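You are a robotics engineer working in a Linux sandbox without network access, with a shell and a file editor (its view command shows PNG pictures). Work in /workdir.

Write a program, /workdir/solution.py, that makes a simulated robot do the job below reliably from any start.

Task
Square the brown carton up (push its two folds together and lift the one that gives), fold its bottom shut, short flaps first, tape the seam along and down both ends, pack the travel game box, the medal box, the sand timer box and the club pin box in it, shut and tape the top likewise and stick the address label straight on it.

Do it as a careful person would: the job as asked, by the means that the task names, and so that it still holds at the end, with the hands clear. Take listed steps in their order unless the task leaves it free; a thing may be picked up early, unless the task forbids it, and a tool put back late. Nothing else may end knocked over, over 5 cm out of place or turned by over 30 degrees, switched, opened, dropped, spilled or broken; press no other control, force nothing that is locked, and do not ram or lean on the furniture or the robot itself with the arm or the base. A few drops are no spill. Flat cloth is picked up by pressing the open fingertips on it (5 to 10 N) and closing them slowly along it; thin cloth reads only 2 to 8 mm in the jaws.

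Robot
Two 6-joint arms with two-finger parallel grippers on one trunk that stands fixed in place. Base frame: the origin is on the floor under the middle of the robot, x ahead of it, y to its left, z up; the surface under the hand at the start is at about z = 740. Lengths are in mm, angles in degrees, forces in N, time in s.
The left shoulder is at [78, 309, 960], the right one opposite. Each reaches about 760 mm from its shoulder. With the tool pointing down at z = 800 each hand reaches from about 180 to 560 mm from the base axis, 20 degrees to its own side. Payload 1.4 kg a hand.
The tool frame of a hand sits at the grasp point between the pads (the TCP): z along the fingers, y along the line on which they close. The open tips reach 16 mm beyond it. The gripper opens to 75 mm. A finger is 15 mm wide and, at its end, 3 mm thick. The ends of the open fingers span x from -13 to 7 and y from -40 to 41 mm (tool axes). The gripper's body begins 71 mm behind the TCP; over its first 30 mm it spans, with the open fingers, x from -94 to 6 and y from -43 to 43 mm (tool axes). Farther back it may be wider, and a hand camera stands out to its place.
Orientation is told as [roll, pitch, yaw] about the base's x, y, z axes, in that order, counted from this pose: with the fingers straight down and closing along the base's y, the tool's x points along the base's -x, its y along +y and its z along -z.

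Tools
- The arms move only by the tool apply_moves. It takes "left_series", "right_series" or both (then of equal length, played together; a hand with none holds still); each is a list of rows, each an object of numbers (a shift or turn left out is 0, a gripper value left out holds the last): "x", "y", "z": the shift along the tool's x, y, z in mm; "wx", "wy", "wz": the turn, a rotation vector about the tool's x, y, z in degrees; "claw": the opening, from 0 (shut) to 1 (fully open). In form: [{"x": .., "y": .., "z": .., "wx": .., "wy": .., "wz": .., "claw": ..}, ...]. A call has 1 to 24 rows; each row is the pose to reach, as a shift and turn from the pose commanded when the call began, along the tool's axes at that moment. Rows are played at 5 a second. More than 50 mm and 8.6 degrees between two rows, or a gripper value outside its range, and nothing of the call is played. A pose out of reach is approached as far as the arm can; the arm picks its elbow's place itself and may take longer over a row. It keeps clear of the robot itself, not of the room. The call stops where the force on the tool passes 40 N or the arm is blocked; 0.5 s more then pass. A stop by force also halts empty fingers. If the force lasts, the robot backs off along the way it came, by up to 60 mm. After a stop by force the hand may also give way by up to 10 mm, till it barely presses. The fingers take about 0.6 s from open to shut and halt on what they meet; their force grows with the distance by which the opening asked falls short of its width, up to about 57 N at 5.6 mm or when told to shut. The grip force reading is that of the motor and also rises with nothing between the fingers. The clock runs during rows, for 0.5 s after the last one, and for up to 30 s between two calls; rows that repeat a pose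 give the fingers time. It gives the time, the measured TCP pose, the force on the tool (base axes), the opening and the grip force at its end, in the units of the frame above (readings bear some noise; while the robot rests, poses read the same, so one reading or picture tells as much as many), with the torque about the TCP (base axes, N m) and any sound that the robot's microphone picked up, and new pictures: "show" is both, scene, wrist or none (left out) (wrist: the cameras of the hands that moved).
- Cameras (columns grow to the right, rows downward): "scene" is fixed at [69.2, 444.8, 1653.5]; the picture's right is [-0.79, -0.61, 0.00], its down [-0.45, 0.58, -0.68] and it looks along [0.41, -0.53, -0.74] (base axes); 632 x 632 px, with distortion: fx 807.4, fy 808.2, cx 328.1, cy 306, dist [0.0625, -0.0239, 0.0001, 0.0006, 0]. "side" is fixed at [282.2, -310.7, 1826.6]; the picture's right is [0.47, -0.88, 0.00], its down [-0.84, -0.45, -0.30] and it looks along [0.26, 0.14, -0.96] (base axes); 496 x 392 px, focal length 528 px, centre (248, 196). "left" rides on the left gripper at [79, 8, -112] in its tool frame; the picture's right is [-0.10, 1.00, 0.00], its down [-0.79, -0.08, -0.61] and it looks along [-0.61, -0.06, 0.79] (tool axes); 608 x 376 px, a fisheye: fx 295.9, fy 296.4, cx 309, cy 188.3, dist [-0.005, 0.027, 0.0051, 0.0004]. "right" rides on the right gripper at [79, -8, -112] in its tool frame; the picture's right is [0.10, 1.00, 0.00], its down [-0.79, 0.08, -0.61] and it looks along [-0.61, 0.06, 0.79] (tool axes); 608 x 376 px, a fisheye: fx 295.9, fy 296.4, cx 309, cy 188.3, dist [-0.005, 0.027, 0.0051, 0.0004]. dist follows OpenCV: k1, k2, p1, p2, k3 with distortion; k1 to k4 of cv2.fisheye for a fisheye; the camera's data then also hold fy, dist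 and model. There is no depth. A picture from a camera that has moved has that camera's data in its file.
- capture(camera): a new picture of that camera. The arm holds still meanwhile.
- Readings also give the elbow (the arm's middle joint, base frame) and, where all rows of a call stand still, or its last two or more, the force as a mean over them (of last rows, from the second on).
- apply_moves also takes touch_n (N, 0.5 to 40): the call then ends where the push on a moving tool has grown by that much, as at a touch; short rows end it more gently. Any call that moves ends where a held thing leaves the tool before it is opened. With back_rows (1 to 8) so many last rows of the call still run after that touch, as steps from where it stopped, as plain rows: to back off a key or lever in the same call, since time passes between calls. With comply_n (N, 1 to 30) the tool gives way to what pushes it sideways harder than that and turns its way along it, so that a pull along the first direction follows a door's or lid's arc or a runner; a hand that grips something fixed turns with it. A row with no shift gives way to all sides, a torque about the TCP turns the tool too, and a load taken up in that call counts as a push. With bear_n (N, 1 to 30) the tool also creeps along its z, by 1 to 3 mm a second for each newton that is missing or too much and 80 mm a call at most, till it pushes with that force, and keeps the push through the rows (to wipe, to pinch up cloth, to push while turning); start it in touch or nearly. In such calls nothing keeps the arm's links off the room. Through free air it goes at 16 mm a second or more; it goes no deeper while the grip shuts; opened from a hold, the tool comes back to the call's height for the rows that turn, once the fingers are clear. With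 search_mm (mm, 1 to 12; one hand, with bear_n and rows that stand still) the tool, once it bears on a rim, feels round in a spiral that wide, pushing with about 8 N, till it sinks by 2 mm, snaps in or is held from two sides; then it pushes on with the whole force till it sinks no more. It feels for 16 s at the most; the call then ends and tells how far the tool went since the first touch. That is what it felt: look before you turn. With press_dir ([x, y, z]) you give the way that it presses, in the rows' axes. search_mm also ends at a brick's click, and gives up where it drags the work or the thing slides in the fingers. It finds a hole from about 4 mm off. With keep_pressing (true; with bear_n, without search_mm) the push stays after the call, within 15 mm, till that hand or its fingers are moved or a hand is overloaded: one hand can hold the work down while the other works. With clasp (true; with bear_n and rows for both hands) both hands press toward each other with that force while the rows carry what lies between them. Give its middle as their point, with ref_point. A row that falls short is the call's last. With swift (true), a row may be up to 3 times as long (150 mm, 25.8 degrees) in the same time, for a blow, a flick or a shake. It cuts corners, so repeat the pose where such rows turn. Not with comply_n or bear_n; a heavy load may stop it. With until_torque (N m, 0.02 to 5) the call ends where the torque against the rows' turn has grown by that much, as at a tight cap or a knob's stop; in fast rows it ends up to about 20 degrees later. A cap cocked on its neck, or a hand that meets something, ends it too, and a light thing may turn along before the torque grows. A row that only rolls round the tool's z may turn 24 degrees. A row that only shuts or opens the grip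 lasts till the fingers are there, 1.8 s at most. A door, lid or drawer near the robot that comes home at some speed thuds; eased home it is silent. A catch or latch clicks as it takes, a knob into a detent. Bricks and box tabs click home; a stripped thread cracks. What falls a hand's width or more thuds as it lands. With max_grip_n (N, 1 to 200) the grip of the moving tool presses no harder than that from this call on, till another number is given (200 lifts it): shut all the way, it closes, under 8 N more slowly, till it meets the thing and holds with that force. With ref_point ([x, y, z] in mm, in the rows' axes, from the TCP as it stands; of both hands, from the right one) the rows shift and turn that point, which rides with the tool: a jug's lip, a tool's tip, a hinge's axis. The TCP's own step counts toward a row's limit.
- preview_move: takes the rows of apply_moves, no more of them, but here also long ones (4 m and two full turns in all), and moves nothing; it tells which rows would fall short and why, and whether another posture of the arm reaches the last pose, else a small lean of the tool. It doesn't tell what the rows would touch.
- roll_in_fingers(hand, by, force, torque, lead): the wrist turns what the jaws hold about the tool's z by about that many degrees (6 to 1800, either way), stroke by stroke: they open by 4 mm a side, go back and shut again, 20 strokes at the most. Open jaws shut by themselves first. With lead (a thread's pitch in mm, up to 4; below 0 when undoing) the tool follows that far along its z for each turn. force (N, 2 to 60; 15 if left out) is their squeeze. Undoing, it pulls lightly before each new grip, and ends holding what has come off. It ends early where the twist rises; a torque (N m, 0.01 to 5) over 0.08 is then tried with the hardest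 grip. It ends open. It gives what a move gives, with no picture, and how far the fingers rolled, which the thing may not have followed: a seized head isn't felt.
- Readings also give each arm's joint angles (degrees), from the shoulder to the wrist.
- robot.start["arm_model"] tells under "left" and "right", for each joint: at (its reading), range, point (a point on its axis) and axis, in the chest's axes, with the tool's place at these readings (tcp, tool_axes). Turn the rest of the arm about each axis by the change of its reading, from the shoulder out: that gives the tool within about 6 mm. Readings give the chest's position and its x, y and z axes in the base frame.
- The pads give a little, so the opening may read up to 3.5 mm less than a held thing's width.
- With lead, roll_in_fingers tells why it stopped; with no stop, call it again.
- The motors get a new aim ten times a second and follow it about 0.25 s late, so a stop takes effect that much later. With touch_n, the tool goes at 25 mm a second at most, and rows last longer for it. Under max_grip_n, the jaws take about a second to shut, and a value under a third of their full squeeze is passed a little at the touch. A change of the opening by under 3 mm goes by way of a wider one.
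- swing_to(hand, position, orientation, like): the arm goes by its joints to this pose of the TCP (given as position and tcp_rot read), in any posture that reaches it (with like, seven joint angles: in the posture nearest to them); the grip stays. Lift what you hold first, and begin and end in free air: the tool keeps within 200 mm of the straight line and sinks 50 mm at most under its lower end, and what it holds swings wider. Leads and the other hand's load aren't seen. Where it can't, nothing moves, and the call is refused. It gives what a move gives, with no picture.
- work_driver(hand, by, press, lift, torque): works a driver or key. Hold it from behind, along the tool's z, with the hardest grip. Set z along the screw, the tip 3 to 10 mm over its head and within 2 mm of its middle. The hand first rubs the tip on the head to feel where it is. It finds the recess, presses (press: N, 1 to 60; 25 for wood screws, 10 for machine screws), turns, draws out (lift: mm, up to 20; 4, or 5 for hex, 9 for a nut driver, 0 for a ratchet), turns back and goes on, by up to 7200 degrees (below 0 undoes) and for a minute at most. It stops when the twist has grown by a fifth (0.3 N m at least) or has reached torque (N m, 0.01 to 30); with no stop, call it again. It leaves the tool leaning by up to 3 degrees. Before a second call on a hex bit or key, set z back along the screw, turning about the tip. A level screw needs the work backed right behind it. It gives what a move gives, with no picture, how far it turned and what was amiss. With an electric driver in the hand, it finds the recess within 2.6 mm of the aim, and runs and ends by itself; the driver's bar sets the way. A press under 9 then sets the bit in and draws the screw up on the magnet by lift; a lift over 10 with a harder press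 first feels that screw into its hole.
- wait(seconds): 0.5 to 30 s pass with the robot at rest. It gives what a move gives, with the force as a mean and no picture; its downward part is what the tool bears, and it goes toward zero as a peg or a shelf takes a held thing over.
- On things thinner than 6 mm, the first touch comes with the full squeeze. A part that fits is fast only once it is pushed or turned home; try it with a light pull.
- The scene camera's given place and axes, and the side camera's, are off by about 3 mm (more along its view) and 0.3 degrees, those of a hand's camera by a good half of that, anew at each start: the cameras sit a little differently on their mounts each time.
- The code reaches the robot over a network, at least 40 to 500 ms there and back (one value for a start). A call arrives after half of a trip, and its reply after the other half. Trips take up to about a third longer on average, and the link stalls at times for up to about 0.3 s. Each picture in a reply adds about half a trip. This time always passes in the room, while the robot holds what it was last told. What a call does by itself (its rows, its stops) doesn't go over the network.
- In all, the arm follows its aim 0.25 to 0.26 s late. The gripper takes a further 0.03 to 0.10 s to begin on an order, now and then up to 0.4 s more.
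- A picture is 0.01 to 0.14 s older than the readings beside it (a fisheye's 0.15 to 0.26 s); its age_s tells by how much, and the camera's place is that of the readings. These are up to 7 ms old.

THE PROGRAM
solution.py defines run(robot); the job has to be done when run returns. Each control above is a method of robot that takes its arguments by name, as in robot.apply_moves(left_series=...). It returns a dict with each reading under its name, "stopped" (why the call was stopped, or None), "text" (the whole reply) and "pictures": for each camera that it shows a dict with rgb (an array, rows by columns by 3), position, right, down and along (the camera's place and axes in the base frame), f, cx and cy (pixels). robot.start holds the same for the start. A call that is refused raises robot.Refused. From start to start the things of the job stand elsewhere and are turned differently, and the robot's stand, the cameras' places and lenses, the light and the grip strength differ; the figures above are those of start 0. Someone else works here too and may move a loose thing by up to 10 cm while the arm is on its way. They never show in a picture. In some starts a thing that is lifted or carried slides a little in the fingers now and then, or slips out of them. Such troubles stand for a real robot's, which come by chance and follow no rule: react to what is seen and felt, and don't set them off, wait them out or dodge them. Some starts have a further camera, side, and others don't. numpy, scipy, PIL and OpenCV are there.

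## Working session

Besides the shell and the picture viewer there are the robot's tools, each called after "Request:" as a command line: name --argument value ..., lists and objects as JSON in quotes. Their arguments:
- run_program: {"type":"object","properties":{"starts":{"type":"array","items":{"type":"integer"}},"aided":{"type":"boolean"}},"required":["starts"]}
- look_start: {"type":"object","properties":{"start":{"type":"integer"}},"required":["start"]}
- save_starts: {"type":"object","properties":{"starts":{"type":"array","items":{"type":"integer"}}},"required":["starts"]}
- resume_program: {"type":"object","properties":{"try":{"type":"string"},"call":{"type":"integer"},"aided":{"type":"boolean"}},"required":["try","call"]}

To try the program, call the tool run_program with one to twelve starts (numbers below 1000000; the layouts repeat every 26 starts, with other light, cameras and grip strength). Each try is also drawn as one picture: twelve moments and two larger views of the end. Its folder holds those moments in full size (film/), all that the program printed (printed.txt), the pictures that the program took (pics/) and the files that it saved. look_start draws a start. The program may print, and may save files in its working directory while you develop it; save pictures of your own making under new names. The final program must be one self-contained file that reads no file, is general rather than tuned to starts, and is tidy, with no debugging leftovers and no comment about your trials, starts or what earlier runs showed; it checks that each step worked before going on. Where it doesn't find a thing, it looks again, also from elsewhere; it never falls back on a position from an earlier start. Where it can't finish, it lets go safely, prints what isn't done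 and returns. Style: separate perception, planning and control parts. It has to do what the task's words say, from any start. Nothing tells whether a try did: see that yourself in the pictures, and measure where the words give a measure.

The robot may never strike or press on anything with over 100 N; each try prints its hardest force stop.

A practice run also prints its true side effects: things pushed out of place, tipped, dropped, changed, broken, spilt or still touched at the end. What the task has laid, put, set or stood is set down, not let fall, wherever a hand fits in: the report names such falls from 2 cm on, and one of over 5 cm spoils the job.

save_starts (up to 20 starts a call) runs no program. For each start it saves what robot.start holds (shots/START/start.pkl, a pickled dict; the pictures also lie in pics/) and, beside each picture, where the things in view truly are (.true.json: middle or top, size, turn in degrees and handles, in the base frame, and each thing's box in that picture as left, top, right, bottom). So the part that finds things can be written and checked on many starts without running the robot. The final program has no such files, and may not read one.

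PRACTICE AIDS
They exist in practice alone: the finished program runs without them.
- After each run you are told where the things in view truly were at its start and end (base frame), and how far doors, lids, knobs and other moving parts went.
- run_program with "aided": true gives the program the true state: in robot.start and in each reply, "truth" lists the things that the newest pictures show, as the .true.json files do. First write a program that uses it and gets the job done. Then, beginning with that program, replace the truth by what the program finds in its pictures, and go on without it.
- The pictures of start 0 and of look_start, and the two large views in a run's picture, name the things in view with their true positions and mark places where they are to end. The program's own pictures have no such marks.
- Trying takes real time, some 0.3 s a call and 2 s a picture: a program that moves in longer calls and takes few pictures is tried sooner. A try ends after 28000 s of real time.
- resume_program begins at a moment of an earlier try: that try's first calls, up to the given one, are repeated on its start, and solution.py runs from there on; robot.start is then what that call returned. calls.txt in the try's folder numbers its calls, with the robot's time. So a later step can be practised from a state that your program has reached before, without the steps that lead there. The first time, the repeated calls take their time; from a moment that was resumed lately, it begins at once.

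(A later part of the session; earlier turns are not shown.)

Request:
run_program --starts '[27,38,32,30]' --aided true

```text
start 27: the program ran to its end; ended at 180 s after 128 calls; force stops 0; side effects: prize carton is still touched; prize carton left is still touched; prize carton right is still touched; prize carton back is still touched; picture: runs/050_start27/film.png
truly, at the start (base frame, mm): brown carton middle [360.0, -188.0, 742.0], turned -89.0 degrees; travel game box middle [500.0, 101.0, 757.0], turned -171.0 degrees; brown carton inside top [316.0, -189.0, 818.0], turned -89.0 degrees; medal box middle [473.0, 218.0, 753.0], turned -105.0 degrees; sand timer box middle [291.0, 223.0, 757.0], turned 99.0 degrees; club pin box middle [322.0, 82.0, 752.0], turned -174.0 degrees; address label middle [611.0, 100.0, 815.0], turned -88.0 degrees; brown carton left wall middle [360.0, -153.0, 748.0], turned to 2.0 degrees (shut 90.0, open 0.0); brown carton left bottom flap middle [275.0, -155.0, 748.0], turned to 0.0 degrees (shut 90.0, open 0.0); brown carton left top flap middle [445.0, -151.0, 748.0], turned to 0.0 degrees (shut 90.0, open 0.0); brown carton front bottom flap middle [272.0, -190.0, 742.0], turned to 0.0 degrees (shut 90.0, open 0.0); brown carton front top flap middle [449.0, -186.0, 742.0], turned to 0.0 degrees (shut 90.0, open 0.0); brown carton back wall middle [364.0, -338.0, 751.0], turned to 178.0 degrees (shut 90.0, open 0.0); brown carton back bottom flap middle [275.0, -340.0, 751.0], turned to 0.0 degrees (shut 90.0, open 0.0); brown carton back top flap middle [453.0, -335.0, 751.0], turned to 0.0 degrees (shut 90.0, open 0.0); label feeder middle [646.0, 101.0, 777.0], turned -88.0 degrees
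truly, at the end (base frame, mm): brown carton middle [366.0, -170.0, 776.0], turned -88.0 degrees; travel game box middle [500.0, 101.0, 757.0], turned -171.0 degrees; brown carton inside top [320.0, -148.0, 848.0], turned -88.0 degrees; medal box middle [473.0, 218.0, 753.0], turned -105.0 degrees; sand timer box middle [291.0, 223.0, 757.0], turned 99.0 degrees; club pin box middle [322.0, 82.0, 752.0], turned -174.0 degrees; address label middle [611.0, 100.0, 815.0], turned -88.0 degrees; brown carton right wall middle [372.0, -345.0, 835.0], turned to 2.0 degrees (shut 90.0, open 0.0); brown carton left wall middle [364.0, -134.0, 771.0], turned to 2.0 degrees (shut 90.0, open 0.0); brown carton right bottom flap middle [287.0, -348.0, 834.0], turned to 0.1 degrees (shut 90.0, open 0.0); brown carton back wall middle [370.0, -309.0, 830.0], turned to 178.0 degrees (shut 90.0, open 0.0); brown carton left bottom flap middle [280.0, -137.0, 770.0], turned to 0.3 degrees (shut 90.0, open 0.0); brown carton left top flap middle [449.0, -131.0, 772.0], turned to 0.3 degrees (shut 90.0, open 0.0); brown carton back bottom flap middle [282.0, -313.0, 829.0], turned to 0.2 degrees (shut 90.0, open 0.0); brown carton front bottom flap middle [277.0, -173.0, 775.0], turned to 0.0 degrees (shut 90.0, open 0.0); brown carton back top flap middle [459.0, -306.0, 831.0], turned to 0.1 degrees (shut 90.0, open 0.0)
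truly, parts that move: brown carton left wall turns from 90 (shut) to 0 (open) degrees: 2 at the start, 2 to 2 on the way, 2 at the end; brown carton left bottom flap turns from 90 (shut) to 0 (open) degrees: 0 at the start, 0 to 0.3 on the way, 0.3 at the end; brown carton left top flap turns from 90 (shut) to 0 (open) degrees: 0 at the start, 0 to 0.3 on the way, 0.3 at the end; brown carton front bottom flap turns from 90 (shut) to 0 (open) degrees: 0 at the start, 0 to 0 on the way, 0 at the end; brown carton front top flap turns from 90 (shut) to 0 (open) degrees: 0 at the start, 0 to 0 on the way, -0 at the end; brown carton back wall turns from 90 (shut) to 0 (open) degrees: 178 at the start, 178 to 178 on the way, 178 at the end; brown carton back bottom flap turns from 90 (shut) to 0 (open) degrees: 0 at the start, 0 to 0.4 on the way, 0.2 at the end; brown carton back top flap turns from 90 (shut) to 0 (open) degrees: 0 at the start, 0 to 0.5 on the way, 0.1 at the end
FAILED square the carton up

start 38: the program ran to its end; ended at 391 s after 181 calls; force stops 0; side effects: prize carton is still touched; picture: runs/050_start38/film.png
truly, at the start (base frame, mm): brown carton middle [421.0, -206.0, 742.0], turned -75.0 degrees; travel game box middle [465.0, 37.0, 757.0], turned -105.0 degrees; brown carton inside top [378.0, -217.0, 818.0], turned -75.0 degrees; medal box middle [557.0, 198.0, 753.0], turned -170.0 degrees; sand timer box middle [412.0, 163.0, 757.0], turned -64.0 degrees; club pin box middle [350.0, -14.0, 752.0], turned -39.0 degrees; address label middle [667.0, 47.0, 815.0], turned -67.0 degrees; brown carton left bottom flap middle [330.0, -193.0, 748.0], turned to 0.0 degrees (shut 90.0, open 0.0); brown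 carton left wall middle [412.0, -172.0, 748.0], turned to 2.0 degrees (shut 90.0, open 0.0); brown carton front bottom flap middle [335.0, -228.0, 742.0], turned to 0.0 degrees (shut 90.0, open 0.0); brown carton left top flap middle [495.0, -150.0, 748.0], turned to 0.0 degrees (shut 90.0, open 0.0); brown carton front top flap middle [507.0, -183.0, 742.0], turned to 0.0 degrees (shut 90.0, open 0.0); brown carton back bottom flap middle [373.0, -373.0, 751.0], turned to 0.0 degrees (shut 90.0, open 0.0); brown carton back wall middle [459.0, -351.0, 751.0], turned to 178.0 degrees (shut 90.0, open 0.0); brown carton back top flap middle [545.0, -328.0, 751.0], turned to 0.0 degrees (shut 90.0, open 0.0); label feeder middle [699.0, 61.0, 777.0], turned -67.0 degrees
truly, at the end (base frame, mm): brown carton middle [185.0, -200.0, 815.0], turned -90.0 degrees; travel game box middle [427.0, 278.0, 757.0], turned -29.0 degrees; brown carton inside top [230.0, -200.0, 892.0], turned -90.0 degrees; medal box middle [557.0, 198.0, 753.0], turned -170.0 degrees; sand timer box middle [412.0, 163.0, 757.0], turned -64.0 degrees; club pin box middle [350.0, 128.0, 752.0], turned -60.0 degrees; address label middle [667.0, 47.0, 815.0], turned -67.0 degrees; brown carton back bottom flap middle [273.0, -183.0, 968.0], turned to 1.4 degrees (shut 90.0, open 0.0); brown carton right bottom flap middle [209.0, -303.0, 927.0], turned to 1.5 degrees (shut 90.0, open 0.0); brown carton back wall middle [318.0, -183.0, 891.0], turned to 83.6 degrees (shut 90.0, open 0.0); brown carton right wall middle [252.0, -304.0, 854.0], turned to 96.4 degrees (shut 90.0, open 0.0); brown carton left bottom flap middle [209.0, -81.0, 927.0], turned to 1.2 degrees (shut 90.0, open 0.0); brown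 carton back top flap middle [362.0, -183.0, 814.0], turned to 0.5 degrees (shut 90.0, open 0.0); brown carton right top flap middle [294.0, -304.0, 780.0], turned to 0.1 degrees (shut 90.0, open 0.0); brown carton left wall middle [251.0, -80.0, 853.0], turned to 96.4 degrees (shut 90.0, open 0.0); brown carton front bottom flap middle [142.0, -200.0, 893.0], turned to 1.0 degrees (shut 90.0, open 0.0)
truly, parts that move: brown carton left bottom flap turns from 90 (shut) to 0 (open) degrees: 0 at the start, 0 to 1.6 on the way, 1.2 at the end; brown carton left wall turns from 90 (shut) to 0 (open) degrees: 2 at the start, 2 to 135 on the way, 96.4 at the end; brown carton front bottom flap turns from 90 (shut) to 0 (open) degrees: 0 at the start, 0 to 1.1 on the way, 1 at the end; brown carton left top flap turns from 90 (shut) to 0 (open) degrees: 0 at the start, -0.4 to 0.7 on the way, 0.7 at the end; brown carton front top flap turns from 90 (shut) to 0 (open) degrees: 0 at the start, 0 to 1.3 on the way, 0.7 at the end; brown carton back bottom flap turns from 90 (shut) to 0 (open) degrees: 0 at the start, 0 to 2.1 on the way, 1.4 at the end; brown carton back wall turns from 90 (shut) to 0 (open) degrees: 178 at the start, 45 to 178 on the way, 83.6 at the end; brown carton back top flap turns from 90 (shut) to 0 (open) degrees: 0 at the start, 0 to 0.5 on the way, 0.5 at the end
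FAILED stand it bottom up

start 32: the program ran to its end; ended at 344 s after 166 calls; force stops 0; side effects: none; picture: runs/050_start32/film.png
truly, at the start (base frame, mm): brown carton middle [459.0, -178.0, 742.0], turned -101.0 degrees; travel game box middle [531.0, 16.0, 757.0], turned -95.0 degrees; brown carton inside top [416.0, -170.0, 818.0], turned -101.0 degrees; medal box middle [450.0, 52.0, 753.0], turned -78.0 degrees; sand timer box middle [372.0, 162.0, 757.0], turned 75.0 degrees; club pin box middle [537.0, 144.0, 752.0], turned 99.0 degrees; address label middle [625.0, 115.0, 815.0], turned -74.0 degrees; brown carton left bottom flap middle [383.0, -128.0, 748.0], turned to 0.0 degrees (shut 90.0, open 0.0); brown carton front bottom flap middle [372.0, -162.0, 742.0], turned to 0.0 degrees (shut 90.0, open 0.0); brown carton back bottom flap middle [344.0, -309.0, 751.0], turned to 0.0 degrees (shut 90.0, open 0.0); brown carton left wall middle [466.0, -144.0, 748.0], turned to 2.0 degrees (shut 90.0, open 0.0); brown carton right bottom flap middle [341.0, -344.0, 744.0], turned to -0.0 degrees (shut 90.0, open 0.0); brown carton back wall middle [431.0, -326.0, 751.0], turned to 178.0 degrees (shut 90.0, open 0.0); brown carton left top flap middle [549.0, -160.0, 748.0], turned to 0.0 degrees (shut 90.0, open 0.0); brown carton right wall middle [425.0, -360.0, 744.0], turned to 2.0 degrees (shut 90.0, open 0.0); brown carton front top flap middle [547.0, -195.0, 742.0], turned to 0.0 degrees (shut 90.0, open 0.0)
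truly, at the end (base frame, mm): travel game box middle [363.0, 304.0, 757.0], turned -121.0 degrees; medal box middle [465.0, 125.0, 753.0], turned -90.0 degrees; sand timer box middle [372.0, 162.0, 757.0], turned 75.0 degrees; club pin box middle [537.0, 144.0, 752.0], turned 99.0 degrees; address label middle [625.0, 115.0, 815.0], turned -74.0 degrees; brown carton back bottom flap middle [224.0, -253.0, 896.0], turned to -0.8 degrees (shut 90.0, open 0.0); brown carton back wall middle [312.0, -242.0, 895.0], turned to 89.7 degrees (shut 90.0, open 0.0); brown carton left wall middle [298.0, -132.0, 819.0], turned to 90.3 degrees (shut 90.0, open 0.0); brown carton left top flap middle [382.0, -121.0, 819.0], turned to 0.4 degrees (shut 90.0, open 0.0); brown carton right bottom flap middle [242.0, -364.0, 818.0], turned to 0.0 degrees (shut 90.0, open 0.0); brown carton left bottom flap middle [214.0, -143.0, 819.0], turned to 1.3 degrees (shut 90.0, open 0.0); brown carton back top flap middle [400.0, -231.0, 895.0], turned to 0.0 degrees (shut 90.0, open 0.0); brown carton right wall middle [326.0, -353.0, 819.0], turned to 90.3 degrees (shut 90.0, open 0.0); brown carton front bottom flap middle [224.0, -254.0, 742.0], turned to 0.8 degrees (shut 90.0, open 0.0); brown carton right top flap middle [411.0, -342.0, 819.0], turned to 1.5 degrees (shut 90.0, open 0.0); brown carton front top flap middle [400.0, -232.0, 743.0], turned to 1.2 degrees (shut 90.0, open 0.0)
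truly, parts that move: brown carton left bottom flap turns from 90 (shut) to 0 (open) degrees: 0 at the start, 0 to 3.8 on the way, 1.3 at the end; brown carton front bottom flap turns from 90 (shut) to 0 (open) degrees: 0 at the start, 0 to 0.8 on the way, 0.8 at the end; brown carton back bottom flap turns from 90 (shut) to 0 (open) degrees: 0 at the start, -0.8 to 0 on the way, -0.8 at the end; brown carton left wall turns from 90 (shut) to 0 (open) degrees: 2 at the start, 2 to 133.6 on the way, 90.3 at the end; brown carton right bottom flap turns from 90 (shut) to 0 (open) degrees: -0 at the start, -0 to -0 on the way, 0 at the end; brown carton back wall turns from 90 (shut) to 0 (open) degrees: 178 at the start, 46.4 to 178 on the way, 89.7 at the end; brown carton left top flap turns from 90 (shut) to 0 (open) degrees: 0 at the start, 0 to 0.4 on the way, 0.4 at the end; brown carton right wall turns from 90 (shut) to 0 (open) degrees: 2 at the start, 2 to 133.6 on the way, 90.3 at the end
FAILED stand it bottom up

start 30: the program ran to its end; ended at 417 s after 270 calls; force stops 0; side effects: none; picture: runs/050_start30/film.png
truly, at the start (base frame, mm): brown carton middle [421.0, -206.0, 742.0], turned -9.0 degrees; travel game box middle [501.0, 105.0, 757.0], turned -81.0 degrees; brown carton inside top [414.0, -250.0, 818.0], turned -9.0 degrees; medal box middle [407.0, 8.0, 753.0], turned -93.0 degrees; sand timer box middle [375.0, 100.0, 757.0], turned -91.0 degrees; club pin box middle [328.0, -12.0, 752.0], turned -16.0 degrees; address label middle [589.0, 47.0, 815.0], turned -87.0 degrees; brown carton left wall middle [387.0, -200.0, 748.0], turned to 2.0 degrees (shut 90.0, open 0.0); brown carton left bottom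 flap middle [373.0, -284.0, 748.0], turned to 0.0 degrees (shut 90.0, open 0.0); brown carton front bottom flap middle [407.0, -293.0, 742.0], turned to 0.0 degrees (shut 90.0, open 0.0); brown carton left top flap middle [400.0, -116.0, 748.0], turned to 0.0 degrees (shut 90.0, open 0.0); brown carton front top flap middle [436.0, -118.0, 742.0], turned to 0.0 degrees (shut 90.0, open 0.0); brown carton back wall middle [569.0, -230.0, 751.0], turned to 178.0 degrees (shut 90.0, open 0.0); brown carton back bottom flap middle [555.0, -317.0, 751.0], turned to 0.0 degrees (shut 90.0, open 0.0); brown carton back top flap middle [584.0, -142.0, 751.0], turned to 0.0 degrees (shut 90.0, open 0.0); brown carton right top flap middle [618.0, -152.0, 744.0], turned to -0.0 degrees (shut 90.0, open 0.0)
truly, at the end (base frame, mm): brown carton middle [373.0, -201.0, 866.0], turned -37.0 degrees; travel game box middle [525.0, 223.0, 757.0], turned -91.0 degrees; brown carton inside top [420.0, -140.0, 911.0], turned -37.0 degrees; medal box middle [324.0, 201.0, 753.0], turned -120.0 degrees; sand timer box middle [425.0, 200.0, 757.0], turned -120.0 degrees; club pin box middle [357.0, 273.0, 752.0], turned -30.0 degrees; address label middle [589.0, 47.0, 815.0], turned -87.0 degrees; brown carton left bottom flap middle [352.0, -96.0, 951.0], turned to 1.3 degrees (shut 90.0, open 0.0); brown carton front bottom flap middle [373.0, -201.0, 955.0], turned to 0.1 degrees (shut 90.0, open 0.0); brown carton left wall middle [352.0, -96.0, 866.0], turned to 65.6 degrees (shut 90.0, open 0.0); brown carton back bottom flap middle [507.0, -128.0, 955.0], turned to 0.4 degrees (shut 90.0, open 0.0); brown carton right bottom flap middle [528.0, -232.0, 951.0], turned to 1.3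 degrees (shut 90.0, open 0.0); brown carton left top flap middle [352.0, -96.0, 782.0], turned to 0.2 degrees (shut 90.0, open 0.0); brown carton back wall middle [507.0, -127.0, 866.0], turned to 114.4 degrees (shut 90.0, open 0.0); brown carton right wall middle [528.0, -233.0, 866.0], turned to 65.6 degrees (shut 90.0, open 0.0); brown carton front top flap middle [373.0, -201.0, 778.0], turned to 1.0 degrees (shut 90.0, open 0.0)
truly, parts that move: brown carton left wall turns from 90 (shut) to 0 (open) degrees: 2 at the start, 2 to 133.9 on the way, 65.6 at the end; brown carton left bottom flap turns from 90 (shut) to 0 (open) degrees: 0 at the start, 0 to 3.8 on the way, 1.3 at the end; brown carton front bottom flap turns from 90 (shut) to 0 (open) degrees: 0 at the start, 0 to 0.1 on the way, 0.1 at the end; brown carton left top flap turns from 90 (shut) to 0 (open) degrees: 0 at the start, 0 to 0.4 on the way, 0.2 at the end; brown carton front top flap turns from 90 (shut) to 0 (open) degrees: 0 at the start, 0 to 1.4 on the way, 1 at the end; brown carton back wall turns from 90 (shut) to 0 (open) degrees: 178 at the start, 46.1 to 178 on the way, 114.4 at the end; brown carton back bottom flap turns from 90 (shut) to 0 (open) degrees: 0 at the start, 0 to 0.5 on the way, 0.4 at the end; brown carton back top flap turns from 90 (shut) to 0 (open) degrees: 0 at the start, 0 to 0.1 on the way, 0.1 at the end
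FAILED fold the short flaps of the bottom
```

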